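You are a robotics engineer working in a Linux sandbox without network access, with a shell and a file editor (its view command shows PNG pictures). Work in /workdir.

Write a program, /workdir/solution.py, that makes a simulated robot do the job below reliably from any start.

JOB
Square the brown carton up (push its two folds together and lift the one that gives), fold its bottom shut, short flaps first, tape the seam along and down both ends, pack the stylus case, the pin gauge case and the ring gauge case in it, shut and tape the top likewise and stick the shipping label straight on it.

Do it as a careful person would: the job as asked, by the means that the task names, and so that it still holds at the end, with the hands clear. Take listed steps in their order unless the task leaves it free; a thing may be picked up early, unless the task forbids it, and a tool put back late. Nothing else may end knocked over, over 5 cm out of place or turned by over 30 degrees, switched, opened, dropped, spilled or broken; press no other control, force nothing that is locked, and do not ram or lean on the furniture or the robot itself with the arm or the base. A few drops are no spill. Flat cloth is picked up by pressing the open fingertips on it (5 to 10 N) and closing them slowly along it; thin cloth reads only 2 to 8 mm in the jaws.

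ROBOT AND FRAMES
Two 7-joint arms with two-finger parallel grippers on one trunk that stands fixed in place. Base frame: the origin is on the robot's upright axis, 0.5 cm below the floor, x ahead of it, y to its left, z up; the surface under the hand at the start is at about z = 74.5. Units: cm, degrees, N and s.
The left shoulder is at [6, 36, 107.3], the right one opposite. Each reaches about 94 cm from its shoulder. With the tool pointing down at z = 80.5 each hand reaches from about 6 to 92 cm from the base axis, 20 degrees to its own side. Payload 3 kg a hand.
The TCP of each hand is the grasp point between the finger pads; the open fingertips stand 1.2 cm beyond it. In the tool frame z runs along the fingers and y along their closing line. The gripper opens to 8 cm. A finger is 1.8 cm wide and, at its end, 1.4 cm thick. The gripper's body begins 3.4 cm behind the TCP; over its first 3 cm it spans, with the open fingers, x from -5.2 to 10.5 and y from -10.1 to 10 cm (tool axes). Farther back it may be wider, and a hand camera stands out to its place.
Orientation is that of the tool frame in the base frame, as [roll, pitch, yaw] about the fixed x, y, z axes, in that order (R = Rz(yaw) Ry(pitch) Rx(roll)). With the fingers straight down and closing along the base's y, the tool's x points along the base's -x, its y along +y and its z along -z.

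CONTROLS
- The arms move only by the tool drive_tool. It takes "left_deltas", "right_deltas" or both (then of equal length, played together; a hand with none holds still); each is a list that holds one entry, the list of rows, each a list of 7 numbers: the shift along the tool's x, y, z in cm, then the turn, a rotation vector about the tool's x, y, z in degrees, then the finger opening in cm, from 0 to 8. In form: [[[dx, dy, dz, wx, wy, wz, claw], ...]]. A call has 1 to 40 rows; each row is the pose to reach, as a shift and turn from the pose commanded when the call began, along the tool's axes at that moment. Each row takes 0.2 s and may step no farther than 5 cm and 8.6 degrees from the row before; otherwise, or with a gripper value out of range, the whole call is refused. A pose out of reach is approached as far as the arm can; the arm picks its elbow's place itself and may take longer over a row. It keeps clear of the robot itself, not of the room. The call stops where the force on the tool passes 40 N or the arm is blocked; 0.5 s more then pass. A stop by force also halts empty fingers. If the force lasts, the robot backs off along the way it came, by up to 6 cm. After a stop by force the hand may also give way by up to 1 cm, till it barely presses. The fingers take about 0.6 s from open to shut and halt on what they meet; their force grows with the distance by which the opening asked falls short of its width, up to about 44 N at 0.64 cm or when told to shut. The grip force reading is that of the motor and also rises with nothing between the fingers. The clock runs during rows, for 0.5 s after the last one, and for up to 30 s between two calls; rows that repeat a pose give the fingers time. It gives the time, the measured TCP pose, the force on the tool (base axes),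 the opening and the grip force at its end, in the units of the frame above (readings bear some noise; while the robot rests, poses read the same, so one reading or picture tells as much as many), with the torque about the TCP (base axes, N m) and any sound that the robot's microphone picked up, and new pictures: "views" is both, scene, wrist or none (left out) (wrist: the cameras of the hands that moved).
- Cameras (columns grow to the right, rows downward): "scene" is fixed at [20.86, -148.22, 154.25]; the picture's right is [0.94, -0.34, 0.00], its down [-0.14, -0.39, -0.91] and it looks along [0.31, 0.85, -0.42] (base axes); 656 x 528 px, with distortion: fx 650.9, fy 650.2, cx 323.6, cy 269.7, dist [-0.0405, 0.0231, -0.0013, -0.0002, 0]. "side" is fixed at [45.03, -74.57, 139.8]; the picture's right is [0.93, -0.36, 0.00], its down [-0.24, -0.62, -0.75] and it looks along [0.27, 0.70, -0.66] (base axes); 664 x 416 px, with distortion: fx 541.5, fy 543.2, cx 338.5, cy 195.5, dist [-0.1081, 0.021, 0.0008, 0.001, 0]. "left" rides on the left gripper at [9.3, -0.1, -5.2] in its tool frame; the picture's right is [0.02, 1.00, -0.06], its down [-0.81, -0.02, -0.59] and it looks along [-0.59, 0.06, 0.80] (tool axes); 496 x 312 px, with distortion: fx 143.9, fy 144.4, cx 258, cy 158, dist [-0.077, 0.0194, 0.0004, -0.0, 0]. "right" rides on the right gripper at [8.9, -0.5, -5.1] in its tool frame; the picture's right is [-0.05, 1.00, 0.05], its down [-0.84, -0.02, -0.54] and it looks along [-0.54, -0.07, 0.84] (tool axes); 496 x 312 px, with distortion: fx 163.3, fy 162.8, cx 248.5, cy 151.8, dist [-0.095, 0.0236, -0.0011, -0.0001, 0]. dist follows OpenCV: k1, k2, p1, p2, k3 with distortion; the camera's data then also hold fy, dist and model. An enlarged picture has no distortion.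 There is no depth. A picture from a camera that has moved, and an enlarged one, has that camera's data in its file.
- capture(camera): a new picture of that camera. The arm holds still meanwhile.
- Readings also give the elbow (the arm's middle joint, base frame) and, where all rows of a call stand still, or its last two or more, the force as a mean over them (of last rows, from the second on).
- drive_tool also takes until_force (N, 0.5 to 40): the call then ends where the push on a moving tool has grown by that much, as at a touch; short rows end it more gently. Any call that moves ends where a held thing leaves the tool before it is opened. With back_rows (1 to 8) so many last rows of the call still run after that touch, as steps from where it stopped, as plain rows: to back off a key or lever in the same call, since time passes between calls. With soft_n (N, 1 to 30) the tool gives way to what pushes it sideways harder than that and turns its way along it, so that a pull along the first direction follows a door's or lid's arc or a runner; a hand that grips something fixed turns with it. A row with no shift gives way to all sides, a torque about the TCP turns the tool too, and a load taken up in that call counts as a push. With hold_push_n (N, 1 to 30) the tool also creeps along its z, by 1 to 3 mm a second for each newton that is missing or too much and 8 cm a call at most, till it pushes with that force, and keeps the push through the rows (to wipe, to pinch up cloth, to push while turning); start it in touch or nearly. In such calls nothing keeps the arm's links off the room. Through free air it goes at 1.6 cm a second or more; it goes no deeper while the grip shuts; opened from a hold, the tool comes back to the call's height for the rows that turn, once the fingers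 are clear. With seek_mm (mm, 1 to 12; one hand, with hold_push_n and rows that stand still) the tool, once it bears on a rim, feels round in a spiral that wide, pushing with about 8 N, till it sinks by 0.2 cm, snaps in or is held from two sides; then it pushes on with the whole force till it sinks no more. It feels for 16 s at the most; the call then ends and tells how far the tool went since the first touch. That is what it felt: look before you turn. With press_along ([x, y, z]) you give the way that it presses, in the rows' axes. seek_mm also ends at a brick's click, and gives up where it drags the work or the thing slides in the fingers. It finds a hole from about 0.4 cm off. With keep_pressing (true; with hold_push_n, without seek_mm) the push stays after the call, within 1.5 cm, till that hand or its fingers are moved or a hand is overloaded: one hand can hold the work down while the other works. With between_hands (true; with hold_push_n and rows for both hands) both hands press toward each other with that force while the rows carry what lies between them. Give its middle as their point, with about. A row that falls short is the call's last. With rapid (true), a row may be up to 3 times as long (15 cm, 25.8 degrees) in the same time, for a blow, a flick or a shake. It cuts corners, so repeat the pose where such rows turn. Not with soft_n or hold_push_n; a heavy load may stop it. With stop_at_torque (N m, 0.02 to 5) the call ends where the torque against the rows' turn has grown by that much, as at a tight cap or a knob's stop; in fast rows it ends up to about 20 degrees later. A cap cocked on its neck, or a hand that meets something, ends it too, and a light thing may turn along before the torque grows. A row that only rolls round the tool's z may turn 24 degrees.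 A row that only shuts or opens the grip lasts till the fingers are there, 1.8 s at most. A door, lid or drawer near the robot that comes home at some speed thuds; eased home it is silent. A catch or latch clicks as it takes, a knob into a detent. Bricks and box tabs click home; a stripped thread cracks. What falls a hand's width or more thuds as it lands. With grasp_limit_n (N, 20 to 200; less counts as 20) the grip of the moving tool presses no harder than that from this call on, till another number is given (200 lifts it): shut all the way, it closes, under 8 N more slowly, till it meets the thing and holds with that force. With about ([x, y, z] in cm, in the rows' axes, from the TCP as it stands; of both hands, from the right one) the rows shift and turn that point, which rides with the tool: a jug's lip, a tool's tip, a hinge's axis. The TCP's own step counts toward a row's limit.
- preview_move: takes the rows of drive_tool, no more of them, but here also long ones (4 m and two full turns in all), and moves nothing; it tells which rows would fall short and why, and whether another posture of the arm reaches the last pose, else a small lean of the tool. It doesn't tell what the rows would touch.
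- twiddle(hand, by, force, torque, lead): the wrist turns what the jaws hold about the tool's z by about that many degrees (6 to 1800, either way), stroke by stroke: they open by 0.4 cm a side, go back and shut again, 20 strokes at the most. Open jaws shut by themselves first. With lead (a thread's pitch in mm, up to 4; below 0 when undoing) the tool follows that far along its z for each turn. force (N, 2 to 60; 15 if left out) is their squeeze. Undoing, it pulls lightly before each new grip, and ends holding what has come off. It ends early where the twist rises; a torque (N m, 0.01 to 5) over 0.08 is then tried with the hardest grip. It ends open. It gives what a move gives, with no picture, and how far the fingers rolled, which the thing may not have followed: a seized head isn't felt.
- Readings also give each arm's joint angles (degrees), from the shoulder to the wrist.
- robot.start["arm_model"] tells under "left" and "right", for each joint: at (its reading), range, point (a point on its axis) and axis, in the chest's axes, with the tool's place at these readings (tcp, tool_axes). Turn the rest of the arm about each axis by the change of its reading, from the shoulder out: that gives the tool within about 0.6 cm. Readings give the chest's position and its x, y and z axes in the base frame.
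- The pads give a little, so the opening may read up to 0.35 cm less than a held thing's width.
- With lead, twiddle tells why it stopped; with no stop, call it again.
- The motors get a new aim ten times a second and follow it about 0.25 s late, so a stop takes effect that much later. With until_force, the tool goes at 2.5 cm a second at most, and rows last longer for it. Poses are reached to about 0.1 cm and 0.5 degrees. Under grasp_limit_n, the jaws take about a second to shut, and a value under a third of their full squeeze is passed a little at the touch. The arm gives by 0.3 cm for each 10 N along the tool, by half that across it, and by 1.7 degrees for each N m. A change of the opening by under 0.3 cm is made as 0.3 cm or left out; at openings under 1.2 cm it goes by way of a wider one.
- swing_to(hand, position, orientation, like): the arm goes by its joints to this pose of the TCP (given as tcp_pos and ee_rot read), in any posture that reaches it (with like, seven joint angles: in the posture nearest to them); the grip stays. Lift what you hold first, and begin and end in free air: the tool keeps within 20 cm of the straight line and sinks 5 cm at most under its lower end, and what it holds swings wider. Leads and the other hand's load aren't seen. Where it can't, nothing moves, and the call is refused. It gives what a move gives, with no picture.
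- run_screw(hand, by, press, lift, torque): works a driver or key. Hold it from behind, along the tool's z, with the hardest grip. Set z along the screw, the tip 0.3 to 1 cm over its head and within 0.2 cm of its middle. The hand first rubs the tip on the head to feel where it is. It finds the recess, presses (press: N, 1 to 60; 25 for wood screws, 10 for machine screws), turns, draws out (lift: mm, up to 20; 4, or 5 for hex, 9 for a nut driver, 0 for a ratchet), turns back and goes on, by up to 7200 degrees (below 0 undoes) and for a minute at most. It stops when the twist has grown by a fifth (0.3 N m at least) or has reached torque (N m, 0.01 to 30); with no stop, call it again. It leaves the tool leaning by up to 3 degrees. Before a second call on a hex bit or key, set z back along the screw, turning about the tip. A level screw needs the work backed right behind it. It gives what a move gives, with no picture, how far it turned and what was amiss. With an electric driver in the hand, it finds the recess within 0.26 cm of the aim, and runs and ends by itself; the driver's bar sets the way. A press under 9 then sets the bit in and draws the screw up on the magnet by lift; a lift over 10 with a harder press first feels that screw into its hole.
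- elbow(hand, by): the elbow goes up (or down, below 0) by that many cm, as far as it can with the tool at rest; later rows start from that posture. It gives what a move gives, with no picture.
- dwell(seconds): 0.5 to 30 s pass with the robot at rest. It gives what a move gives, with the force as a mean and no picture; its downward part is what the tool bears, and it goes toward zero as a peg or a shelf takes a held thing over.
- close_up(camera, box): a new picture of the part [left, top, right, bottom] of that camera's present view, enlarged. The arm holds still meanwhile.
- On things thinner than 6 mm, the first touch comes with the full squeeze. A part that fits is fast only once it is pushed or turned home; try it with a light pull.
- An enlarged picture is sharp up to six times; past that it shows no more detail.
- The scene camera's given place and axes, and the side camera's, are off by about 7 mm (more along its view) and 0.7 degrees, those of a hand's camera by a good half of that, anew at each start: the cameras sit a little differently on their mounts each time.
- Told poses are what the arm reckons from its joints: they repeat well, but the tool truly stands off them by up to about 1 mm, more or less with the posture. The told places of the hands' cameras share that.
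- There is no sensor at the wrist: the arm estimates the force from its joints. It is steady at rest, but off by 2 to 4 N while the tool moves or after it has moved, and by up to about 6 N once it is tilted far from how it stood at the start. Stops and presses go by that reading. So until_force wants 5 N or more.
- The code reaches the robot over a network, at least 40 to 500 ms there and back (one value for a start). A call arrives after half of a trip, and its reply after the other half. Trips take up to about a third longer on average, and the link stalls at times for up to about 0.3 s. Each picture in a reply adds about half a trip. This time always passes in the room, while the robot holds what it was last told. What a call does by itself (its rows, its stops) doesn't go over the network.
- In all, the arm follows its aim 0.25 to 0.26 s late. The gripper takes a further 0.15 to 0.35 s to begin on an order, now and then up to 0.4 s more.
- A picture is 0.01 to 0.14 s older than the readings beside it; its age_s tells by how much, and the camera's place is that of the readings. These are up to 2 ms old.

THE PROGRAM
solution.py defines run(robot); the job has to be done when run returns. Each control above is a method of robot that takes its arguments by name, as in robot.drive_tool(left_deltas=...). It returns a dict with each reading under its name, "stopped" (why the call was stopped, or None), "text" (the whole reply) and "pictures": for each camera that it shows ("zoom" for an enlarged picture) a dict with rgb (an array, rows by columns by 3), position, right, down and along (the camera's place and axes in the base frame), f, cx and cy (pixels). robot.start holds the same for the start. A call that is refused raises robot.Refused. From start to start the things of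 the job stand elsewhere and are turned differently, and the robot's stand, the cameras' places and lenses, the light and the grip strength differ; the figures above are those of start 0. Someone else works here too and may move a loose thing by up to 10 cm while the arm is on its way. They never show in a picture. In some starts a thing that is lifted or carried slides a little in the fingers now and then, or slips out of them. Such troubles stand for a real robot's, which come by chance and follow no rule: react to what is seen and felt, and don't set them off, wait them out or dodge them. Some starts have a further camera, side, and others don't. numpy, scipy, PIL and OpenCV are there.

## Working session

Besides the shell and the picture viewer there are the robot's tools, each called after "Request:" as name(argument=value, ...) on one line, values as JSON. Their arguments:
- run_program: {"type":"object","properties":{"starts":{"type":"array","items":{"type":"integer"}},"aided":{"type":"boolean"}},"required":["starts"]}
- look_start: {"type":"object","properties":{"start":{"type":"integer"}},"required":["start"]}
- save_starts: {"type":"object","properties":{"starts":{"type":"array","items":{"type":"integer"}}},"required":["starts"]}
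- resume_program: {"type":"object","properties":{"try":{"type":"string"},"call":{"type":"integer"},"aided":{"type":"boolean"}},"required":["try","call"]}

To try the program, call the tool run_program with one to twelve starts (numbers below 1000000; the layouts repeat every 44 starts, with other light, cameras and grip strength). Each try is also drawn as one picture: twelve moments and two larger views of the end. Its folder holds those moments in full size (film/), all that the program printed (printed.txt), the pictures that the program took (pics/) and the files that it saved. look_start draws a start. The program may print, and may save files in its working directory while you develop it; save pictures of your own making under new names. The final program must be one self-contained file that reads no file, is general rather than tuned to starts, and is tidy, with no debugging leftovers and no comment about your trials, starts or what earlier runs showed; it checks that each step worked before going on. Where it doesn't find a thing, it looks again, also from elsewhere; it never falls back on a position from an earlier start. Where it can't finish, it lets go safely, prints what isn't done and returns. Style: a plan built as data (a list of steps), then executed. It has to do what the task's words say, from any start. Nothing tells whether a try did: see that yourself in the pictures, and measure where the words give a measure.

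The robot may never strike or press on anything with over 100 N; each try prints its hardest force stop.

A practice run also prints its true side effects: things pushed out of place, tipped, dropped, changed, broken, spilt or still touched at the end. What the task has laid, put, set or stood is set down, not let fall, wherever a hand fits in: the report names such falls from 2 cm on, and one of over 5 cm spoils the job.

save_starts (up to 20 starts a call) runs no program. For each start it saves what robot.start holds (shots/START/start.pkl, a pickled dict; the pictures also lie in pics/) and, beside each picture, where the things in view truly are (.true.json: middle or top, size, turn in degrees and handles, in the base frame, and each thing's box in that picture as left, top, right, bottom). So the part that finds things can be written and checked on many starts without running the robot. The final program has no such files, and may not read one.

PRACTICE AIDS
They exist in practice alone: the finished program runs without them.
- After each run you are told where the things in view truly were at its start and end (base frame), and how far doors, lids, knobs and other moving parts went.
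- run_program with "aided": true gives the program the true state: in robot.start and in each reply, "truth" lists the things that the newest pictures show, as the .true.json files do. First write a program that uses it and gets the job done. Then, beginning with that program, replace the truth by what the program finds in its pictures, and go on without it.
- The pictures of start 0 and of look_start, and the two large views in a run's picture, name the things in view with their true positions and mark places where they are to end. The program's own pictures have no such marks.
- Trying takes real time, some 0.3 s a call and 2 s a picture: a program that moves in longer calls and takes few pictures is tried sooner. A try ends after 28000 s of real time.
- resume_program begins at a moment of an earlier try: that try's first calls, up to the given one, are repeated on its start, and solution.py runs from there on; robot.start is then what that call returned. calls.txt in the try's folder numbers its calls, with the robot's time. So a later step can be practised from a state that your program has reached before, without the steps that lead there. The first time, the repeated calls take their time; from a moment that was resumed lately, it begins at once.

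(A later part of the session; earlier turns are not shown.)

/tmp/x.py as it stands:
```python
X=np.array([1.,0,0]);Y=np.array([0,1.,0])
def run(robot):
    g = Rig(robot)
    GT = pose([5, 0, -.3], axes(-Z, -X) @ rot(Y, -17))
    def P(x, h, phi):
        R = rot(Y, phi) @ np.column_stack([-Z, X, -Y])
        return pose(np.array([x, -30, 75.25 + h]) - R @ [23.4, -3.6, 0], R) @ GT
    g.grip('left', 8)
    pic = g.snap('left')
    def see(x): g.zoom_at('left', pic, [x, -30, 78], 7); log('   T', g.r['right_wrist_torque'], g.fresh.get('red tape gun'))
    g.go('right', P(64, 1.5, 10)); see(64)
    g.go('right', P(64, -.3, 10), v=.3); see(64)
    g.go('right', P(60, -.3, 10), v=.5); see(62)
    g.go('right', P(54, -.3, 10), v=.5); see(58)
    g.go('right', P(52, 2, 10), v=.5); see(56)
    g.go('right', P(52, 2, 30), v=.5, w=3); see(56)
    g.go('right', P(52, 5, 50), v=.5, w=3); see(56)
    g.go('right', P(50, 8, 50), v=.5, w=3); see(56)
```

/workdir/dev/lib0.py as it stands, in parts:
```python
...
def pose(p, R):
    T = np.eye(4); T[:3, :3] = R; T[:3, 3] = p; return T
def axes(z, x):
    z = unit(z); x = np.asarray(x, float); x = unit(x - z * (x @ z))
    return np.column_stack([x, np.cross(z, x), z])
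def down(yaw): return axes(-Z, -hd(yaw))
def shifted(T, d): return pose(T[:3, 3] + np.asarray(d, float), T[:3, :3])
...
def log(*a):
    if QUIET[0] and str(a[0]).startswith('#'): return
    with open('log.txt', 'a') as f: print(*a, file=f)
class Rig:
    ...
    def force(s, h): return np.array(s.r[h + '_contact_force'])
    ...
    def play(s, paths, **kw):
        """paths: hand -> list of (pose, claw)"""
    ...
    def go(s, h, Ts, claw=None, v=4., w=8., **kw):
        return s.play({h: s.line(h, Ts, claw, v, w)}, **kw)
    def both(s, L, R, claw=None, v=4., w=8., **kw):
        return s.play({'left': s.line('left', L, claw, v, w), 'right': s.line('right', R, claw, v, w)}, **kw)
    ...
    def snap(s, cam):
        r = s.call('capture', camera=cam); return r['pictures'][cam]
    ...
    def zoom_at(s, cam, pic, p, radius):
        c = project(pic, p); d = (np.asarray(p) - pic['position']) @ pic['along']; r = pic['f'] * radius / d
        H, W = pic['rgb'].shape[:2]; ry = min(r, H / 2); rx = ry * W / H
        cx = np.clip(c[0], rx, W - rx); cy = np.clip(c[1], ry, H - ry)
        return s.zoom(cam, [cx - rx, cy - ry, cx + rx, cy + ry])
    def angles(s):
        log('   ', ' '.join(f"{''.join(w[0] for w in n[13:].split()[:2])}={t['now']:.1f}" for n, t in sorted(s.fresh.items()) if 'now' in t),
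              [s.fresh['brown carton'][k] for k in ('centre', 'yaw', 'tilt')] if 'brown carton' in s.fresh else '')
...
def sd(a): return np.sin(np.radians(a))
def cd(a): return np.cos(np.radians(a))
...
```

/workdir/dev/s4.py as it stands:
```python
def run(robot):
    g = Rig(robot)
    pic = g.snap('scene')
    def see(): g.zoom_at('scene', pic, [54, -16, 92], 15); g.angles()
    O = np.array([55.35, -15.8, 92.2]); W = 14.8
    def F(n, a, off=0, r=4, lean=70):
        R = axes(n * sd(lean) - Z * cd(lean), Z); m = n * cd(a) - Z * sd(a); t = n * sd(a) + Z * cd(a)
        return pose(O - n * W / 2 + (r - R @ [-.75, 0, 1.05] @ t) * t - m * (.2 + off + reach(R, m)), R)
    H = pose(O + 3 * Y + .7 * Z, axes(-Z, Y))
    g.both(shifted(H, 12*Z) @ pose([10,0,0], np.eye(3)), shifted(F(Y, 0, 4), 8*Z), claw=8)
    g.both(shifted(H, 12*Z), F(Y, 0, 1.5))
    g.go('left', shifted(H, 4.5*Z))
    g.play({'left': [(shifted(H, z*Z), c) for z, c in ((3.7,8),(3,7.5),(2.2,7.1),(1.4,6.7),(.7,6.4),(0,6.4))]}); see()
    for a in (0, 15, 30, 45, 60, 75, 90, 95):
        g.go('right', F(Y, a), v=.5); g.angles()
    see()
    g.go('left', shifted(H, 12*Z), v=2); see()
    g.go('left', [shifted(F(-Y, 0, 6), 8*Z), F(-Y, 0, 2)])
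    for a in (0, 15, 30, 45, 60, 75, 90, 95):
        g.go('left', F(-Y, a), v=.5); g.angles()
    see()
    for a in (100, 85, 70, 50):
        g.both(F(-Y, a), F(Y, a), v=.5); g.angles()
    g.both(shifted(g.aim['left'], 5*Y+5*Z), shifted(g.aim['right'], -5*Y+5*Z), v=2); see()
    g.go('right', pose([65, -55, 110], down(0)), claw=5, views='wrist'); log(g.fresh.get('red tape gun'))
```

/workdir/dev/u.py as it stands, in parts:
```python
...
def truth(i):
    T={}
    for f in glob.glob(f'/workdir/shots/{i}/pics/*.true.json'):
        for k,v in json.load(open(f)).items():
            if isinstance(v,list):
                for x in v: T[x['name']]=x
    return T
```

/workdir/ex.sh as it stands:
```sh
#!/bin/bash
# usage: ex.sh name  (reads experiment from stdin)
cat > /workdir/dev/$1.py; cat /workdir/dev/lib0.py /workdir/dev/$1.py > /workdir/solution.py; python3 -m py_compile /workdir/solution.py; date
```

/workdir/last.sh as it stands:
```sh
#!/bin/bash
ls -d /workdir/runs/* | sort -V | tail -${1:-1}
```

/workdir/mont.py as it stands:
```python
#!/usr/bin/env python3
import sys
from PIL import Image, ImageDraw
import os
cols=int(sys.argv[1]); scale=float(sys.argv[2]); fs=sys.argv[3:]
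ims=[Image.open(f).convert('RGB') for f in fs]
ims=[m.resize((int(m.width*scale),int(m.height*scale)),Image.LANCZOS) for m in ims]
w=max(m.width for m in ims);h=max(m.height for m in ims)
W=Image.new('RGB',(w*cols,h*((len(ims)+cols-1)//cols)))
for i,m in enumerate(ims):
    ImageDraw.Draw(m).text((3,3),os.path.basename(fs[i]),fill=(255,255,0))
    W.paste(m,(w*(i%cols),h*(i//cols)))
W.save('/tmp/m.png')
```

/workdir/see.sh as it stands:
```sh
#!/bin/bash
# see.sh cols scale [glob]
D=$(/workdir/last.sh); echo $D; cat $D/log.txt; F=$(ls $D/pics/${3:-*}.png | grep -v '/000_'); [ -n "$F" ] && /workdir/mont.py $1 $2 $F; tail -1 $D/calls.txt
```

Request:
resume_program(try="027_start2", call=94, aided=true)

```text
start 2: the program crashed; ended at 181 s after 21 calls; force stops 1, the hardest at 58 N; side effects: the hand isn't clear of parcel; picture: runs/028_start2/film.png
truly, at the start (base frame, cm): brown carton middle [64.6, -13.0, 75.0], turned -87.0 degrees; stylus case middle [64.8, 15.0, 76.2], turned -15.0 degrees; brown carton inside top [60.2, -13.2, 82.4], turned -87.0 degrees; pin gauge case middle [62.2, 3.1, 76.4], turned -134.0 degrees; ring gauge case middle [76.2, 5.6, 76.5], turned -95.0 degrees; shipping label middle [86.7, 12.5, 82.4], turned -100.0 degrees; brown carton back bottom flap middle [56.6, -27.9, 75.9], turned to 0.0 degrees (shut 90.0, open 0.0); brown carton right bottom flap middle [57.2, -30.5, 75.3], turned to -0.0 degrees (shut 90.0, open 0.0); brown carton back wall middle [65.3, -27.4, 75.9], turned to 178.0 degrees (shut 90.0, open 0.0); brown carton right wall middle [65.5, -30.1, 75.3], turned to 2.0 degrees (shut 90.0, open 0.0); brown carton front bottom flap middle [55.9, -13.5, 75.0], turned to 0.0 degrees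 (shut 90.0, open 0.0); brown carton left bottom flap middle [56.1, -10.8, 75.7], turned to 0.0 degrees (shut 90.0, open 0.0); brown carton back top flap middle [74.0, -27.0, 75.9], turned to 0.0 degrees (shut 90.0, open 0.0); brown carton right top flap middle [73.8, -29.6, 75.3], turned to -0.0 degrees (shut 90.0, open 0.0); brown carton left wall middle [64.5, -10.4, 75.7], turned to 2.0 degrees (shut 90.0, open 0.0); brown carton front top flap middle [73.3, -12.6, 75.0], turned to 0.0 degrees (shut 90.0, open 0.0)
truly, at the end (base frame, cm): brown carton middle [55.4, -18.4, 87.2], turned 0.0 degrees; stylus case middle [64.8, 15.0, 76.2], turned -15.0 degrees; brown carton inside top [55.4, -11.0, 91.6], turned 0.0 degrees; pin gauge case middle [62.2, 3.1, 76.4], turned -134.0 degrees; ring gauge case middle [76.2, 5.6, 76.5], turned -95.0 degrees; shipping label middle [86.7, 12.5, 82.4], turned -100.0 degrees; brown carton front bottom flap middle [55.4, -18.3, 95.9], turned to 1.4 degrees (shut 90.0, open 0.0); brown carton back bottom flap middle [55.7, -3.6, 95.9], turned to 1.0 degrees (shut 90.0, open 0.0); brown carton left bottom flap middle [48.7, -11.0, 93.7], turned to 59.1 degrees (shut 90.0, open 0.0); brown carton right bottom flap middle [62.4, -10.9, 93.6], turned to 60.6 degrees (shut 90.0, open 0.0); brown carton back wall middle [55.7, -3.5, 87.2], turned to 91.1 degrees (shut 90.0, open 0.0); brown carton left wall middle [45.5, -10.9, 87.2], turned to 88.9 degrees (shut 90.0, open 0.0); brown carton front top flap middle [55.4, -18.3, 78.5], turned to 1.4 degrees (shut 90.0, open 0.0); brown carton right wall middle [65.6, -11.0, 87.2], turned to 88.9 degrees (shut 90.0, open 0.0); brown carton left top flap middle [45.5, -10.9, 78.9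], turned to -0.0 degrees (shut 90.0, open 0.0); brown carton right top flap middle [65.6, -11.0, 78.9], turned to -0.0 degrees (shut 90.0, open 0.0)
truly, parts that move: brown carton back bottom flap turns from 90 (shut) to 0 (open) degrees: 0 at the start, -1.3 to 8.8 on the way, 1 at the end; brown carton right bottom flap turns from 90 (shut) to 0 (open) degrees: -0 at the start, -0 to 97.9 on the way, 60.6 at the end; brown carton back wall turns from 90 (shut) to 0 (open) degrees: 178 at the start, 91 to 178 on the way, 91.1 at the end; brown carton right wall turns from 90 (shut) to 0 (open) degrees: 2 at the start, 2 to 89 on the way, 88.9 at the end; brown carton front bottom flap turns from 90 (shut) to 0 (open) degrees: 0 at the start, -1.5 to 13 on the way, 1.4 at the end; brown carton left bottom flap turns from 90 (shut) to 0 (open) degrees: 0 at the start, 0 to 97.3 on the way, 59.1 at the end; brown carton back top flap turns from 90 (shut) to 0 (open) degrees: 0 at the start, 0 to 15.9 on the way, 3.1 at the end; brown carton right top flap turns from 90 (shut) to 0 (open) degrees: -0 at the start, -0 to -0 on the way, -0 at the end
Traceback (most recent call last):
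  File "solution.py", line 138, in run
    g.go('left', [shifted(F(-Y, 0, 6), 8*Z), F(-Y, 0, 2)])
    ~~~~^^^^^^^^^^^^^^^^^^^^^^^^^^^^^^^^^^^^^^^^^^^^^^^^^^
  File "solution.py", line 84, in go
    return s.play({h: s.line(h, Ts, claw, v, w)}, **kw)
           ~~~~~~^^^^^^^^^^^^^^^^^^^^^^^^^^^^^^^^^^^^^^
  File "solution.py", line 73, in play
    s.snap('scene'); raise RuntimeError(r['stopped'])
                     ^^^^^^^^^^^^^^^^^^^^^^^^^^^^^^^^
RuntimeError: stopped in row 5 (left hand): the force on the tool passed its limit at 58 N (the readings are from after the stop); the commanded pose is now the measured one
```

```bash
cd /workdir && ./see.sh 3 .6 '*_[zr]*'
```

```text
/workdir/runs/028_start2
#2 t=153.7 l:[ 54.9   -0.86 105.57] e=0.07,0.3 F=[ 0.3  0.  -0.7] g=8.0 r:[ 55.34 -28.77 105.15] e=0.12,0.4 F=[1.9 3.  0.1] g=7.98 
#3 t=154.8 l:[ 55.35  -2.8  104.89] e=0.01,0.3 F=[-0.4  0.3 -0.1] g=8.0 r:[ 55.33 -28.76 105.16] e=0.11,0.4 F=[ 2.6  3.3 -0.3] g=7.98 
#4 t=156.2 l:[ 55.36 -12.83 104.93] e=0.04,0.4 F=[ 0.2  0.3 -0.4] g=8.0 r:[ 55.29 -26.22  97.23] e=0.07,0.2 F=[2.8 2.8 1.8] g=7.98 
#5 t=157.5 l:[ 55.35 -12.84  97.46] e=0.07,0.3 F=[ 0.7  0.7 -0.4] g=8.0 
#6 t=159.5 l:[ 55.41 -12.81  93.05] e=0.16,0.3 F=[1.3 1.8 4.3] g=6.35 
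    bb=-1.3 bt=0.8 bw=92.7 fb=-0.6 lb=91.9 lt=-0.0 lw=87.3 rb=92.0 rt=-0.0 rw=87.3 [[55.2, -23.3, 87.2], 1.0, 90]
#8 t=161.2 r:[ 55.32 -24.78  97.2 ] e=0.08,0.3 F=[ 2.3  1.6 -1.2] g=7.98 
    bb=-1.3 bt=0.8 bw=92.7 fb=2.8 lb=92.0 lt=-0.0 lw=87.3 rb=92.0 rt=-0.0 rw=87.3 [[55.2, -23.3, 87.2], 1.0, 90]
#9 t=162.6 r:[ 55.31 -23.59  97.2 ] e=0.25,0.2 F=[ 1.2 -2.4 -0.1] g=7.98 
    bb=-1.3 bt=1.5 bw=92.7 fb=11.1 lb=92.1 lt=-0.0 lw=87.3 rb=92.3 rt=-0.0 rw=87.3 [[55.0, -23.0, 87.2], 0.0, 90]
#10 t=164.0 r:[ 55.4  -22.5   96.87] e=0.30,0.3 F=[ 1.3 -2.6  1.8] g=7.98 
    bb=-1.3 bt=3.9 bw=92.7 fb=13.0 ft=1.0 lb=94.0 lw=87.3 rb=94.3 rt=-0.0 rw=87.3 [[55.0, -22.2, 87.7], 0.0, 92]
#11 t=165.4 r:[ 55.38 -21.57  96.27] e=0.28,0.3 F=[ 0.7 -3.   1. ] g=7.98 
    bb=-1.3 bt=7.1 bw=92.7 fb=11.4 ft=1.0 lb=96.3 lw=87.3 rb=96.7 rt=-0.0 rw=87.3 [[55.0, -21.3, 88.2], 0.0, 94]
#12 t=166.7 r:[ 55.43 -20.97  95.43] e=0.40,0.3 F=[ 2.7 -4.2  1.5] g=7.98 
    bb=3.7 bt=10.8 bw=92.7 fb=10.3 ft=1.0 lb=97.3 lw=87.3 rb=97.9 rt=-0.0 rw=87.3 [[55.0, -20.5, 88.4], 0.0, 96]
#13 t=168.1 r:[ 55.42 -20.66  94.54] e=0.54,0.4 F=[ 1.6 -7.3  2.3] g=7.98 
    bb=7.1 bt=14.8 bw=92.7 fb=5.2 ft=1.0 lb=96.8 lw=87.3 rb=97.4 rt=-0.0 rw=87.3 [[55.0, -19.9, 88.3], 0.0, 96]
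#14 t=169.2 r:[ 55.44 -20.54  93.51] e=0.62,0.3 F=[ 2.3 -8.7  2.3] g=7.98 
    bb=8.7 bt=15.9 bw=92.7 fb=1.6 ft=1.0 lb=96.6 lw=87.3 rb=97.3 rt=-0.0 rw=87.3 [[55.0, -19.5, 88.4], 0.0, 97]
#15 t=170.2 r:[ 55.43 -20.51  93.23] e=0.60,0.4 F=[ 2.1 -8.5  2.9] g=7.98 
    bb=8.8 bt=15.8 bw=92.7 fb=1.0 ft=1.0 lb=96.6 lw=87.3 rb=97.3 rt=-0.0 rw=87.3 [[55.0, -19.5, 88.4], 0.0, 97]
    bb=8.8 bt=15.8 bw=92.7 fb=0.9 lb=96.6 lt=-0.0 lw=87.3 rb=97.3 rt=-0.0 rw=87.3 [[55.0, -19.5, 88.4], 0.0, 97]
#17 t=172.6 l:[ 55.3  -12.77 104.94] e=0.07,0.2 F=[0.2 0.2 0.3] g=6.37 
    bb=0.7 bt=4.2 bw=92.6 fb=0.1 lb=59.2 lt=-0.0 lw=87.4 rb=60.6 rt=-0.0 rw=87.4 [[55.0, -18.3, 87.2], 0.0, 90]
#19 t=178.7 l:[ 55.36  -1.94 105.21] e=0.04,0.2 F=[-2.3  1.7  0.2] g=6.37 
#20 t=180.5 l:[ 55.52  -4.3  100.3 ] e=3.09,0.9 F=[-1.3  1.   0.4] g=6.37 stopped in row 5 (left hand): the force on the tool passed its limit at 58 N (the readings are from after the stop); the commanded pose is now the measured one
115 180.8 s capture
```

View /tmp/m.png

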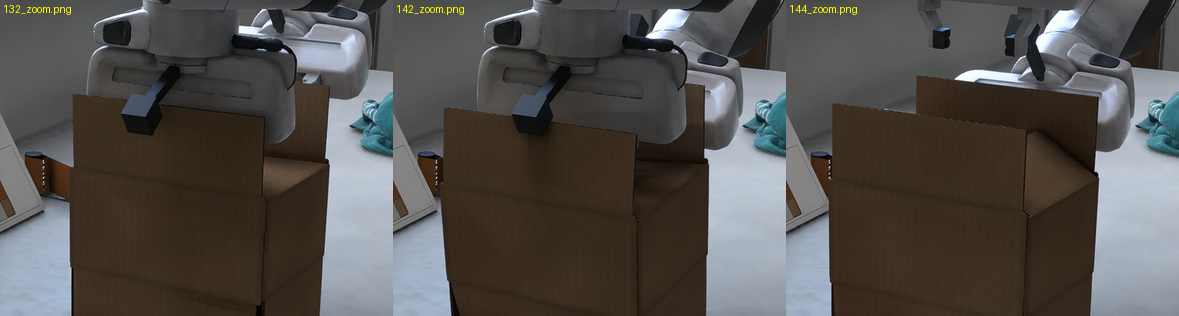

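```bash
cd /workdir && python3 - <<'E'
s=open('dev/s4.py').read()
s=s.replace("def F(n, a, off=0, r=4, lean=70):","def F(n, a, off=0, lean=70):\n        r = np.interp(a, [0, 45, 90], [5.7, 5, 4.6])")
s=s.replace("O + 3 * Y + .7 * Z","O + 2.5 * Y + .0 * Z").replace("((3.7,8),(3,7.5),(2.2,7.1),(1.4,6.7),(.7,6.4),(0,6.4))","((4.4,8),(3.7,7.5),(2.9,7.1),(2.1,6.7),(1.4,6.4),(.7,6.4),(0,6.4))").replace("4.5*Z","5.2*Z")
s=s.replace("g.go('right', F(Y, a), v=.5); g.angles()","g.go('right', F(Y, a), v=.5); g.angles(); log(g.force('left'))")
s=s.replace("    g.go('left', [shifted(F(-Y","    assert g.truth['brown carton front bottom flap']['now'] > 60\n    g.go('left', [shifted(F(-Y")
open('/tmp/x.py','w').write(s)
E
./ex.sh s4 < /tmp/x.py
```

```text
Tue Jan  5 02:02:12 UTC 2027
```

Request:
resume_program(try="027_start2", call=94, aided=true)

```text
start 2: the program crashed; ended at 174 s after 18 calls; force stops 0; side effects: none; picture: runs/029_start2/film.png
truly, at the start (base frame, cm): brown carton middle [64.6, -13.0, 75.0], turned -87.0 degrees; stylus case middle [64.8, 15.0, 76.2], turned -15.0 degrees; brown carton inside top [60.2, -13.2, 82.4], turned -87.0 degrees; pin gauge case middle [62.2, 3.1, 76.4], turned -134.0 degrees; ring gauge case middle [76.2, 5.6, 76.5], turned -95.0 degrees; shipping label middle [86.7, 12.5, 82.4], turned -100.0 degrees; brown carton back bottom flap middle [56.6, -27.9, 75.9], turned to 0.0 degrees (shut 90.0, open 0.0); brown carton right bottom flap middle [57.2, -30.5, 75.3], turned to -0.0 degrees (shut 90.0, open 0.0); brown carton back wall middle [65.3, -27.4, 75.9], turned to 178.0 degrees (shut 90.0, open 0.0); brown carton right wall middle [65.5, -30.1, 75.3], turned to 2.0 degrees (shut 90.0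, open 0.0); brown carton front bottom flap middle [55.9, -13.5, 75.0], turned to 0.0 degrees (shut 90.0, open 0.0); brown carton left bottom flap middle [56.1, -10.8, 75.7], turned to 0.0 degrees (shut 90.0, open 0.0); brown carton back top flap middle [74.0, -27.0, 75.9], turned to 0.0 degrees (shut 90.0, open 0.0); brown carton right top flap middle [73.8, -29.6, 75.3], turned to -0.0 degrees (shut 90.0, open 0.0); brown carton left wall middle [64.5, -10.4, 75.7], turned to 2.0 degrees (shut 90.0, open 0.0); brown carton front top flap middle [73.3, -12.6, 75.0], turned to 0.0 degrees (shut 90.0, open 0.0)
truly, at the end (base frame, cm): brown carton middle [55.1, -12.7, 86.9], turned 1.0 degrees; stylus case middle [64.8, 15.0, 76.2], turned -15.0 degrees; brown carton inside top [55.0, -6.4, 92.9], turned 1.0 degrees; pin gauge case middle [62.0, 5.0, 76.4], turned -147.0 degrees; ring gauge case middle [76.2, 5.6, 76.5], turned -95.0 degrees; shipping label middle [86.7, 12.5, 82.4], turned -100.0 degrees; brown carton front bottom flap middle [55.1, -14.2, 95.5], turned to 5.5 degrees (shut 90.0, open 0.0); brown carton right bottom flap middle [62.0, -6.7, 94.9], turned to 60.6 degrees (shut 90.0, open 0.0); brown carton left bottom flap middle [48.6, -6.8, 94.3], turned to 70.1 degrees (shut 90.0, open 0.0); brown carton back bottom flap middle [55.2, -0.2, 98.6], turned to 1.4 degrees (shut 90.0, open 0.0); brown carton front top flap middle [55.1, -10.8, 78.4], turned to -0.1 degrees (shut 90.0, open 0.0); brown carton right wall middle [65.1, -5.3, 88.5], turned to 89.0 degrees (shut 90.0, open 0.0); brown carton left wall middle [45.1, -5.5, 88.5], turned to 89.0 degrees (shut 90.0, open 0.0); brown carton back wall middle [55.2, 1.8, 90.2], turned to 91.0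 degrees (shut 90.0, open 0.0); brown carton right top flap middle [65.1, -3.5, 80.4], turned to -0.0 degrees (shut 90.0, open 0.0); brown carton left top flap middle [45.1, -3.7, 80.4], turned to -0.0 degrees (shut 90.0, open 0.0)
truly, parts that move: brown carton back bottom flap turns from 90 (shut) to 0 (open) degrees: 0 at the start, -1.3 to 14.1 on the way, 1.4 at the end; brown carton right bottom flap turns from 90 (shut) to 0 (open) degrees: -0 at the start, -0 to 101.8 on the way, 60.6 at the end; brown carton back wall turns from 90 (shut) to 0 (open) degrees: 178 at the start, 91 to 178 on the way, 91 at the end; brown carton right wall turns from 90 (shut) to 0 (open) degrees: 2 at the start, 2 to 89 on the way, 89 at the end; brown carton front bottom flap turns from 90 (shut) to 0 (open) degrees: 0 at the start, -0.5 to 19.4 on the way, 5.5 at the end; brown carton left bottom flap turns from 90 (shut) to 0 (open) degrees: 0 at the start, 0 to 100.9 on the way, 70.1 at the end; brown carton back top flap turns from 90 (shut) to 0 (open) degrees: 0 at the start, 0 to 15.9 on the way, 8 at the end; brown carton right top flap turns from 90 (shut) to 0 (open) degrees: -0 at the start, -0 to -0 on the way, -0 at the end
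Traceback (most recent call last):
  File "solution.py", line 139, in run
    assert g.truth['brown carton front bottom flap']['now'] > 60
           ^^^^^^^^^^^^^^^^^^^^^^^^^^^^^^^^^^^^^^^^^^^^^^^^^^^^^
AssertionError
```

```bash
cd /workdir && ./see.sh 4 .5 '*_[zr]*' | sed 's/ [lr]t=-0.0//g; s/ [bl]w=[0-9.]*//g'
```

```text
/workdir/runs/029_start2
#2 t=153.7 l:[ 54.91  -1.35 104.88] e=0.08,0.2 F=[ 0.5  0.3 -0.6] g=8.0 r:[ 55.34 -28.78 106.88] e=0.10,0.4 F=[1.8 3.3 0.7] g=7.98 
#3 t=154.8 l:[ 55.4   -3.32 104.25] e=0.07,0.4 F=[-0.2  0.1  0. ] g=8.0 r:[ 55.33 -28.78 106.88] e=0.10,0.4 F=[1.9 3.1 0.9] g=7.98 
#4 t=156.2 l:[ 55.34 -13.23 104.21] e=0.07,0.3 F=[0.6 0.5 0. ] g=8.0 r:[ 55.26 -26.19  98.92] e=0.11,0.3 F=[2.6 3.  1.9] g=7.98 
#5 t=157.5 l:[ 55.37 -13.32  97.41] e=0.03,0.1 F=[ 0.7  0.5 -0.4] g=8.0 
#6 t=159.7 l:[ 55.35 -13.32  92.36] e=0.16,0.1 F=[-0.3  2.2  5.3] g=6.42 
    bb=-1.3 bt=0.6 fb=-0.5 ft=1.2 lb=99.2 rb=99.0 rw=87.3 [[55.1, -23.3, 87.2], 1.0, 90]
#8 t=161.4 r:[ 55.28 -24.75  98.92] e=0.08,0.3 F=[2.2 1.7 0. ] g=7.98 
    bb=-1.3 bt=0.6 fb=2.5 ft=1.2 lb=99.2 rb=99.0 rw=87.3 [[55.1, -23.3, 87.2], 1.0, 90]
[0.2 1.9 4.7]
#9 t=163.0 r:[ 55.35 -23.19  98.61] e=0.23,0.3 F=[ 1.6 -2.6  0.8] g=7.98 
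    bb=-1.3 bt=0.9 fb=13.4 ft=1.1 lb=99.4 rb=99.5 rw=87.3 [[55.0, -23.2, 87.2], 1.0, 90]
[-0.7  4.8  4.9]
#10 t=164.5 r:[ 55.43 -21.85  97.94] e=0.27,0.4 F=[ 2.7 -1.6  2. ] g=7.98 
    bb=-1.3 bt=4.5 fb=19.4 ft=1.1 lb=100.1 rb=100.6 rw=87.3 [[54.9, -22.4, 87.4], 0.0, 91]
[-0.3  5.6  4.6]
#11 t=165.9 r:[ 55.37 -20.98  96.98] e=0.39,0.4 F=[ 2.8 -3.3  2.4] g=7.98 
    bb=-1.3 bt=10.7 fb=18.0 ft=1.1 lb=100.9 rb=101.8 rw=87.3 [[54.8, -21.2, 87.6], 0.0, 92]
[-0.3  6.1  4.9]
#12 t=167.2 r:[ 55.5  -20.56  95.92] e=0.75,0.4 F=[  1.  -11.8   5.9] g=7.98 
    bb=4.0 bt=15.9 fb=13.3 ft=1.1 lb=99.7 rb=100.8 rw=87.5 [[54.9, -20.1, 87.4], 0.0, 92]
[-1.  12.5  3.7]
#13 t=168.6 r:[ 55.49 -20.25  94.72] e=0.84,0.5 F=[  2.1 -12.7   2.9] g=7.98 
    bb=10.0 bt=13.1 fb=7.8 ft=-0.4 lb=99.0 rb=100.0 rw=87.5 [[55.0, -19.1, 87.2], 0.0, 91]
[ 0.1 13.8  3.2]
#14 t=170.0 r:[ 55.48 -20.1   93.51] e=0.78,0.5 F=[  2.5 -12.2   2.6] g=7.98 
    bb=13.9 bt=8.0 fb=3.7 ft=-3.1 lb=99.0 rb=99.9 rw=87.6 [[55.0, -18.6, 87.2], 0.0, 90]
[-0.1 13.8  4.9]
#15 t=170.9 r:[ 55.47 -20.13  93.12] e=0.82,0.6 F=[  2.2 -12.5   2.6] g=7.98 
    bb=14.0 bt=8.0 fb=3.5 ft=-3.1 lb=98.8 rb=99.8 rw=87.6 [[55.0, -18.6, 87.2], 0.0, 90]
[-0.3 13.8  4.7]
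    bb=14.1 bt=8.0 fb=3.5 ft=-3.1 lb=98.8 rb=99.8 rw=87.6 [[55.0, -18.6, 87.2], 0.0, 90]
#17 t=173.3 l:[ 55.38 -13.29 104.17] e=0.04,0.1 F=[-0.1 -0.6 -0.7] g=6.37 
    bb=1.4 fb=5.5 ft=-0.1 lb=70.1 rb=60.6 rw=89.0 [[55.1, -12.7, 86.9], 1.0, 77]
112 173.5 s close_up
```

View /tmp/m.png

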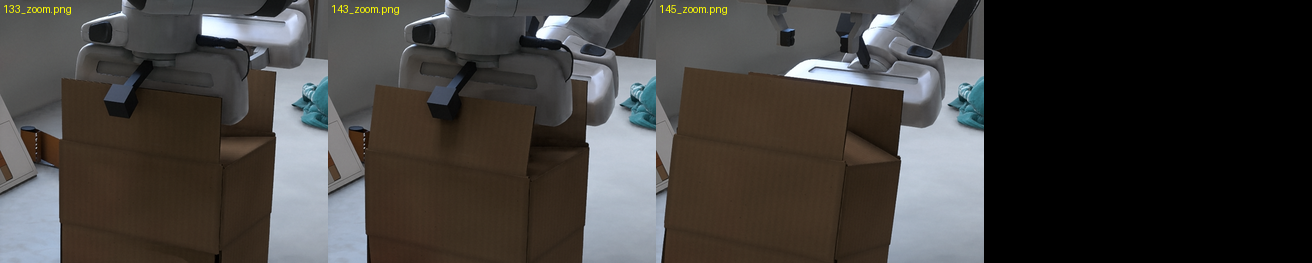

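```bash
cd /workdir
python3 - <<'E'
s=open('dev/lib0.py').read()
s=s.replace("""for n, t in sorted(s.fresh.items()) if 'now' in t)""","""for n, t in sorted(s.fresh.items()) if 'now' in t and abs(t['now']) > 1.6 and n[13:] not in ('back wall', 'left wall'))""")
open('dev/lib0.py','w').write(s)
E
./ex.sh s4 <<'E'
def run(robot):
    g = Rig(robot)
    pic = g.snap('scene')
    def see(): g.zoom_at('scene', pic, [54, -16, 92], 15); g.angles()
    O = np.array([55.35, -15.8, 92.2]); W = 14.8
    def F(n, a, up=None):
        lean = np.interp(a, [10, 45, 70], [88, 72, 65]); pre = np.interp(a, [12, 30, 50, 80], [.8, .5, .35, .25]) if up is None else -up
        R = axes(n * sd(lean) - Z * cd(lean), Z); m = n * cd(a) - Z * sd(a); t = n * sd(a) + Z * cd(a)
        return pose(O - n * W / 2 + 7.4 * t - .2 * m - pre * Z - R @ [-.9, 0, np.interp(a, [60, 90], [0, 2])], R)
    H = pose(O + 3 * Y + .5 * Z, axes(-Z, Y))
    g.both(shifted(H, 12*Z) @ pose([10,0,0], np.eye(3)), shifted(F(Y, 0, 5), -5*Y), claw=8)
    g.both(shifted(H, 12*Z), F(Y, 0, 1))
    g.go('left', shifted(H, 4.7*Z))
    g.play({'left': [(shifted(H, z*Z), c) for z, c in ((3.9,8),(3.2,7.5),(2.4,7.1),(1.6,6.7),(.8,6.4),(0,6.4))]}); see()
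    for a in (0, 10, 20, 30, 40, 50):
        g.go('right', F(Y, a), v=.5); g.angles(); log(g.force('left'))
    see()
    g.go('left', shifted(H, 12*Z + 2*Y), v=2); see()
    assert g.truth['brown carton front bottom flap']['now'] > 35
    g.go('left', [shifted(H, 14*Z + 12*Y), shifted(F(-Y, 0, 5), 5*Y), F(-Y, 0, 1)], claw=8)
    for a in (60, 70, 80, 90):
        g.go('right', F(Y, a), v=.5); g.angles()
    g.go('right', [F(Y, 70, 0), F(Y, 50, 2), shifted(F(Y, 50, 6), -8*Y)], v=1); see()
    for a in (0, 10, 20, 30, 45, 60, 75, 90):
        g.go('left', F(-Y, a), v=.5); g.angles()
    see()
    g.go('left', [F(-Y, 70, 0), F(-Y, 50, 2), shifted(F(-Y, 50, 6), 8*Y)], v=1); see()
    g.go('right', pose([65, -55, 110], down(0)), claw=5, views='wrist'); log(g.fresh.get('red tape gun'))
E
```

```text
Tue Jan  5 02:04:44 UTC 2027
```

Request:
resume_program(try="027_start2", call=94, aided=true)

```text
start 2: the program ran to its end; ended at 209 s after 36 calls; force stops 0; side effects: none; picture: runs/030_start2/film.png
truly, at the start (base frame, cm): brown carton middle [64.6, -13.0, 75.0], turned -87.0 degrees; stylus case middle [64.8, 15.0, 76.2], turned -15.0 degrees; brown carton inside top [60.2, -13.2, 82.4], turned -87.0 degrees; pin gauge case middle [62.2, 3.1, 76.4], turned -134.0 degrees; ring gauge case middle [76.2, 5.6, 76.5], turned -95.0 degrees; shipping label middle [86.7, 12.5, 82.4], turned -100.0 degrees; brown carton back bottom flap middle [56.6, -27.9, 75.9], turned to 0.0 degrees (shut 90.0, open 0.0); brown carton right bottom flap middle [57.2, -30.5, 75.3], turned to -0.0 degrees (shut 90.0, open 0.0); brown carton back wall middle [65.3, -27.4, 75.9], turned to 178.0 degrees (shut 90.0, open 0.0); brown carton right wall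 middle [65.5, -30.1, 75.3], turned to 2.0 degrees (shut 90.0, open 0.0); brown carton front bottom flap middle [55.9, -13.5, 75.0], turned to 0.0 degrees (shut 90.0, open 0.0); brown carton left bottom flap middle [56.1, -10.8, 75.7], turned to 0.0 degrees (shut 90.0, open 0.0); brown carton back top flap middle [74.0, -27.0, 75.9], turned to 0.0 degrees (shut 90.0, open 0.0); brown carton right top flap middle [73.8, -29.6, 75.3], turned to -0.0 degrees (shut 90.0, open 0.0); brown carton left wall middle [64.5, -10.4, 75.7], turned to 2.0 degrees (shut 90.0, open 0.0); brown carton front top flap middle [73.3, -12.6, 75.0], turned to 0.0 degrees (shut 90.0, open 0.0)
truly, at the end (base frame, cm): brown carton middle [55.8, -23.1, 87.2], turned 2.0 degrees; stylus case middle [64.8, 15.0, 76.2], turned -15.0 degrees; pin gauge case middle [62.2, 3.1, 76.4], turned -134.0 degrees; ring gauge case middle [76.2, 5.6, 76.5], turned -95.0 degrees; shipping label middle [86.7, 12.5, 82.4], turned -100.0 degrees; brown carton back bottom flap middle [55.3, -10.7, 95.1], turned to 39.6 degrees (shut 90.0, open 0.0); brown carton right bottom flap middle [61.9, -15.5, 92.1], turned to 85.9 degrees (shut 90.0, open 0.0); brown carton left bottom flap middle [49.2, -16.0, 92.1], turned to 85.6 degrees (shut 90.0, open 0.0); brown carton back wall middle [55.2, -8.3, 87.2], turned to 90.3 degrees (shut 90.0, open 0.0); brown carton front bottom flap middle [55.7, -20.9, 95.2], turned to 37.1 degrees (shut 90.0, open 0.0); brown carton right wall middle [65.5, -15.3, 87.2], turned to 89.7 degrees (shut 90.0, open 0.0); brown carton left wall middle [45.5, -16.2, 87.2], turned to 89.7 degrees (shut 90.0, open 0.0); brown carton back top flap middle [55.2, -8.4, 78.5], turned to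 1.6 degrees (shut 90.0, open 0.0); brown carton right top flap middle [65.5, -15.3, 78.9], turned to -0.0 degrees (shut 90.0, open 0.0); brown carton left top flap middle [45.5, -16.2, 78.9], turned to -0.0 degrees (shut 90.0, open 0.0); brown carton front top flap middle [55.8, -23.1, 78.5], turned to 0.6 degrees (shut 90.0, open 0.0)
truly, parts that move: brown carton back bottom flap turns from 90 (shut) to 0 (open) degrees: 0 at the start, -1.3 to 78.5 on the way, 39.6 at the end; brown carton right bottom flap turns from 90 (shut) to 0 (open) degrees: -0 at the start, -0 to 94.2 on the way, 85.9 at the end; brown carton back wall turns from 90 (shut) to 0 (open) degrees: 178 at the start, 90.1 to 178 on the way, 90.3 at the end; brown carton right wall turns from 90 (shut) to 0 (open) degrees: 2 at the start, 2 to 89.9 on the way, 89.7 at the end; brown carton front bottom flap turns from 90 (shut) to 0 (open) degrees: 0 at the start, -0.6 to 90 on the way, 37.1 at the end; brown carton left bottom flap turns from 90 (shut) to 0 (open) degrees: 0 at the start, 0 to 94.2 on the way, 85.6 at the end; brown carton back top flap turns from 90 (shut) to 0 (open) degrees: 0 at the start, -0.8 to 10.5 on the way, 1.6 at the end; brown carton right top flap turns from 90 (shut) to 0 (open) degrees: -0 at the start, -0 to -0 on the way, -0 at the end
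```

```bash
cd /workdir && ./see.sh 4 .5 '*_[zr]*'
```

```text
/workdir/runs/030_start2
#2 t=153.7 l:[ 54.94  -0.79 105.31] e=0.07,0.2 F=[ 0.6  0.2 -0.7] g=8.0 r:[ 55.39 -28.39 105.41] e=0.10,0.3 F=[2.4 3.5 1.2] g=7.98 
#3 t=154.8 l:[ 55.39  -2.83 104.74] e=0.06,0.1 F=[-0.5  0.1  0.1] g=8.0 r:[ 55.37 -28.39 105.41] e=0.09,0.4 F=[ 2.6  4.  -0.1] g=7.98 
#4 t=156.4 l:[ 55.37 -12.82 104.73] e=0.04,0.1 F=[ 0.3  0.4 -0.5] g=8.0 r:[ 55.33 -23.35 101.44] e=0.07,0.5 F=[3.8 3.4 0.6] g=7.98 
#5 t=157.6 l:[ 55.35 -12.83  97.41] e=0.03,0.1 F=[0.1 0.4 0. ] g=8.0 
#6 t=159.6 l:[ 55.41 -12.8   92.81] e=0.13,0.1 F=[0.9 2.2 4.3] g=6.37 
    lb=94.2 rb=94.2 rw=87.3 [[55.3, -23.3, 87.2], 1.0, 90]
#8 t=161.5 r:[ 55.35 -23.23 100.38] e=0.69,0.4 F=[-0.5  3.3 24. ] g=7.96 
    lb=94.2 rb=94.0 rw=87.4 [[55.3, -23.3, 87.2], 1.0, 90]
[1.5 1.9 3.8]
#9 t=162.9 r:[ 55.33 -21.98 100.27] e=0.66,0.3 F=[-3.2  2.  22.8] g=7.96 
    fb=10.7 lb=94.2 rb=94.0 rw=87.4 [[55.3, -23.3, 87.2], 1.0, 90]
[2.  1.4 3.8]
#10 t=164.2 r:[ 55.3  -20.66  99.92] e=0.48,0.6 F=[-2.3  2.1 16.3] g=7.96 
    fb=20.9 lb=94.1 rb=93.9 rw=87.4 [[55.3, -23.3, 87.2], 1.0, 90]
[1.7 1.  3.9]
#11 t=165.6 r:[ 55.27 -19.41  99.35] e=0.28,0.5 F=[-1.6  4.1 10.8] g=7.94 
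    fb=31.3 lb=94.0 rb=93.9 rw=87.4 [[55.3, -23.4, 87.2], 1.0, 90]
[1.6 1.  4.1]
#12 t=166.9 r:[ 55.33 -18.32  98.62] e=0.19,0.4 F=[0.  3.9 9.9] g=7.94 
    fb=41.2 lb=93.8 rb=93.7 rw=87.7 [[55.4, -23.4, 87.2], 1.0, 90]
[1.1 0.  3.3]
#13 t=168.3 r:[ 55.32 -17.36  97.68] e=0.08,0.4 F=[2.7 3.2 5.4] g=7.96 
    fb=51.4 lb=93.7 rb=93.6 rw=87.7 [[55.4, -23.3, 87.2], 1.0, 90]
[0.8 0.7 3.7]
    fb=51.4 lb=93.7 rb=93.6 rw=87.7 [[55.4, -23.3, 87.2], 1.0, 90]
#15 t=171.0 l:[ 55.36 -10.79 104.65] e=0.05,0.1 F=[-0.4  0.5 -0.6] g=6.37 
    fb=51.6 lb=88.6 rb=85.2 rw=87.7 [[55.4, -23.3, 87.2], 1.0, 90]
#17 t=177.0 l:[ 55.38  -3.   105.6 ] e=0.04,0.2 F=[-0.9  1.5  0.3] g=7.98 
#18 t=178.5 l:[ 55.38  -8.18 101.47] e=0.07,0.1 F=[-2.1  1.   0.5] g=7.98 
#19 t=179.9 r:[ 55.38 -16.59  96.65] e=0.08,0.4 F=[-0.1  2.4  4.2] g=7.96 
    fb=61.1 lb=88.9 rb=86.3 rw=87.3 [[55.5, -23.4, 87.2], 2.0, 90]
#20 t=181.1 r:[ 55.4  -16.44  95.8 ] e=0.13,0.5 F=[2.4 3.5 4.6] g=7.96 
    fb=68.5 ft=3.5 lb=89.1 rb=87.2 rw=87.3 [[55.5, -23.7, 87.2], 2.0, 90]
#21 t=182.2 r:[ 55.38 -16.76  95.27] e=0.46,1.3 F=[ 1.5  3.8 15.5] g=7.98 
    fb=72.8 ft=7.2 lb=89.2 rb=87.7 rw=87.3 [[55.6, -24.2, 87.1], 2.0, 90]
#22 t=183.6 r:[ 55.42 -17.3   94.53] e=0.73,2.5 F=[-3.5  3.1 24.5] g=7.98 
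    fb=90.0 ft=11.8 lb=89.7 rb=89.7 rw=87.3 [[55.6, -24.9, 87.1], 2.0, 89]
#23 t=187.7 r:[ 55.37 -25.41 103.88] e=0.09,0.5 F=[ 1.6  1.6 -0.9] g=7.98 
    fb=43.2 lb=88.5 rb=83.5 rw=87.3 [[55.6, -23.6, 87.2], 3.0, 90]
#25 t=189.7 l:[ 55.36  -8.42 100.41] e=0.74,0.4 F=[-2.8  1.  17.1] g=7.98 
    fb=43.0 lb=88.5 rb=83.4 rw=87.3 [[55.6, -23.6, 87.2], 3.0, 90]
#26 t=191.1 l:[ 55.44  -9.63 100.31] e=0.70,0.4 F=[-2.5  1.5 18. ] g=7.98 
    bb=9.1 fb=40.3 lb=87.9 rb=83.7 rw=88.1 [[55.8, -23.7, 87.2], 3.0, 90]
#27 t=192.4 l:[ 55.47 -10.88 100.08] e=0.64,0.6 F=[ 1.   1.6 15.6] g=7.98 
    bb=18.1 fb=38.3 lb=87.0 rb=84.1 rw=88.8 [[55.9, -23.7, 87.2], 3.0, 90]
#28 t=193.8 l:[ 55.5  -12.2   99.56] e=0.50,0.5 F=[-0.7 -0.5 12.2] g=7.98 
    bb=29.2 fb=37.1 lb=85.9 rb=84.8 rw=89.5 [[56.0, -23.7, 87.2], 2.0, 90]
#29 t=195.3 l:[ 55.47 -13.77  98.33] e=0.31,0.3 F=[0.6 1.  7.7] g=7.96 
    bb=46.7 bt=2.0 fb=37.1 lb=86.4 rb=86.6 rw=89.8 [[56.1, -23.4, 87.2], 2.0, 90]
#30 t=196.9 l:[ 55.45 -15.03  96.74] e=0.18,0.4 F=[-0.8  1.   5.6] g=7.96 
    bb=62.6 bt=2.1 fb=37.1 lb=87.8 rb=87.8 rw=89.9 [[56.0, -23.4, 87.2], 2.0, 90]
#31 t=198.3 l:[ 55.36 -15.05  95.5 ] e=0.23,0.4 F=[-0.2 -0.3  5.9] g=7.96 
    bb=72.9 bt=5.0 fb=37.1 lb=88.5 rb=88.6 rw=89.9 [[55.9, -22.8, 87.2], 2.0, 90]
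#32 t=199.8 l:[ 55.32 -14.42  94.81] e=1.00,1.9 F=[-3.6  1.2 24.6] g=7.98 
    bb=78.4 bt=10.5 fb=37.1 lb=88.9 rb=88.9 rw=89.8 [[55.8, -22.0, 87.2], 2.0, 90]
    bb=78.5 bt=10.5 fb=37.1 lb=88.9 rb=88.9 rw=89.8 [[55.8, -22.0, 87.2], 2.0, 90]
#34 t=204.4 l:[ 55.32  -6.18 103.94] e=0.07,0.3 F=[-1.4  0.1  0.8] g=7.98 
    bb=39.6 fb=37.1 lb=85.6 rb=85.9 rw=89.7 [[55.8, -23.1, 87.2], 2.0, 90]
#36 t=208.3 r:[ 64.88 -55.05 110.01] e=0.13,0.4 F=[-0.6  0.8  1.6] g=4.97 
None
130 208.3 s drive_tool
```

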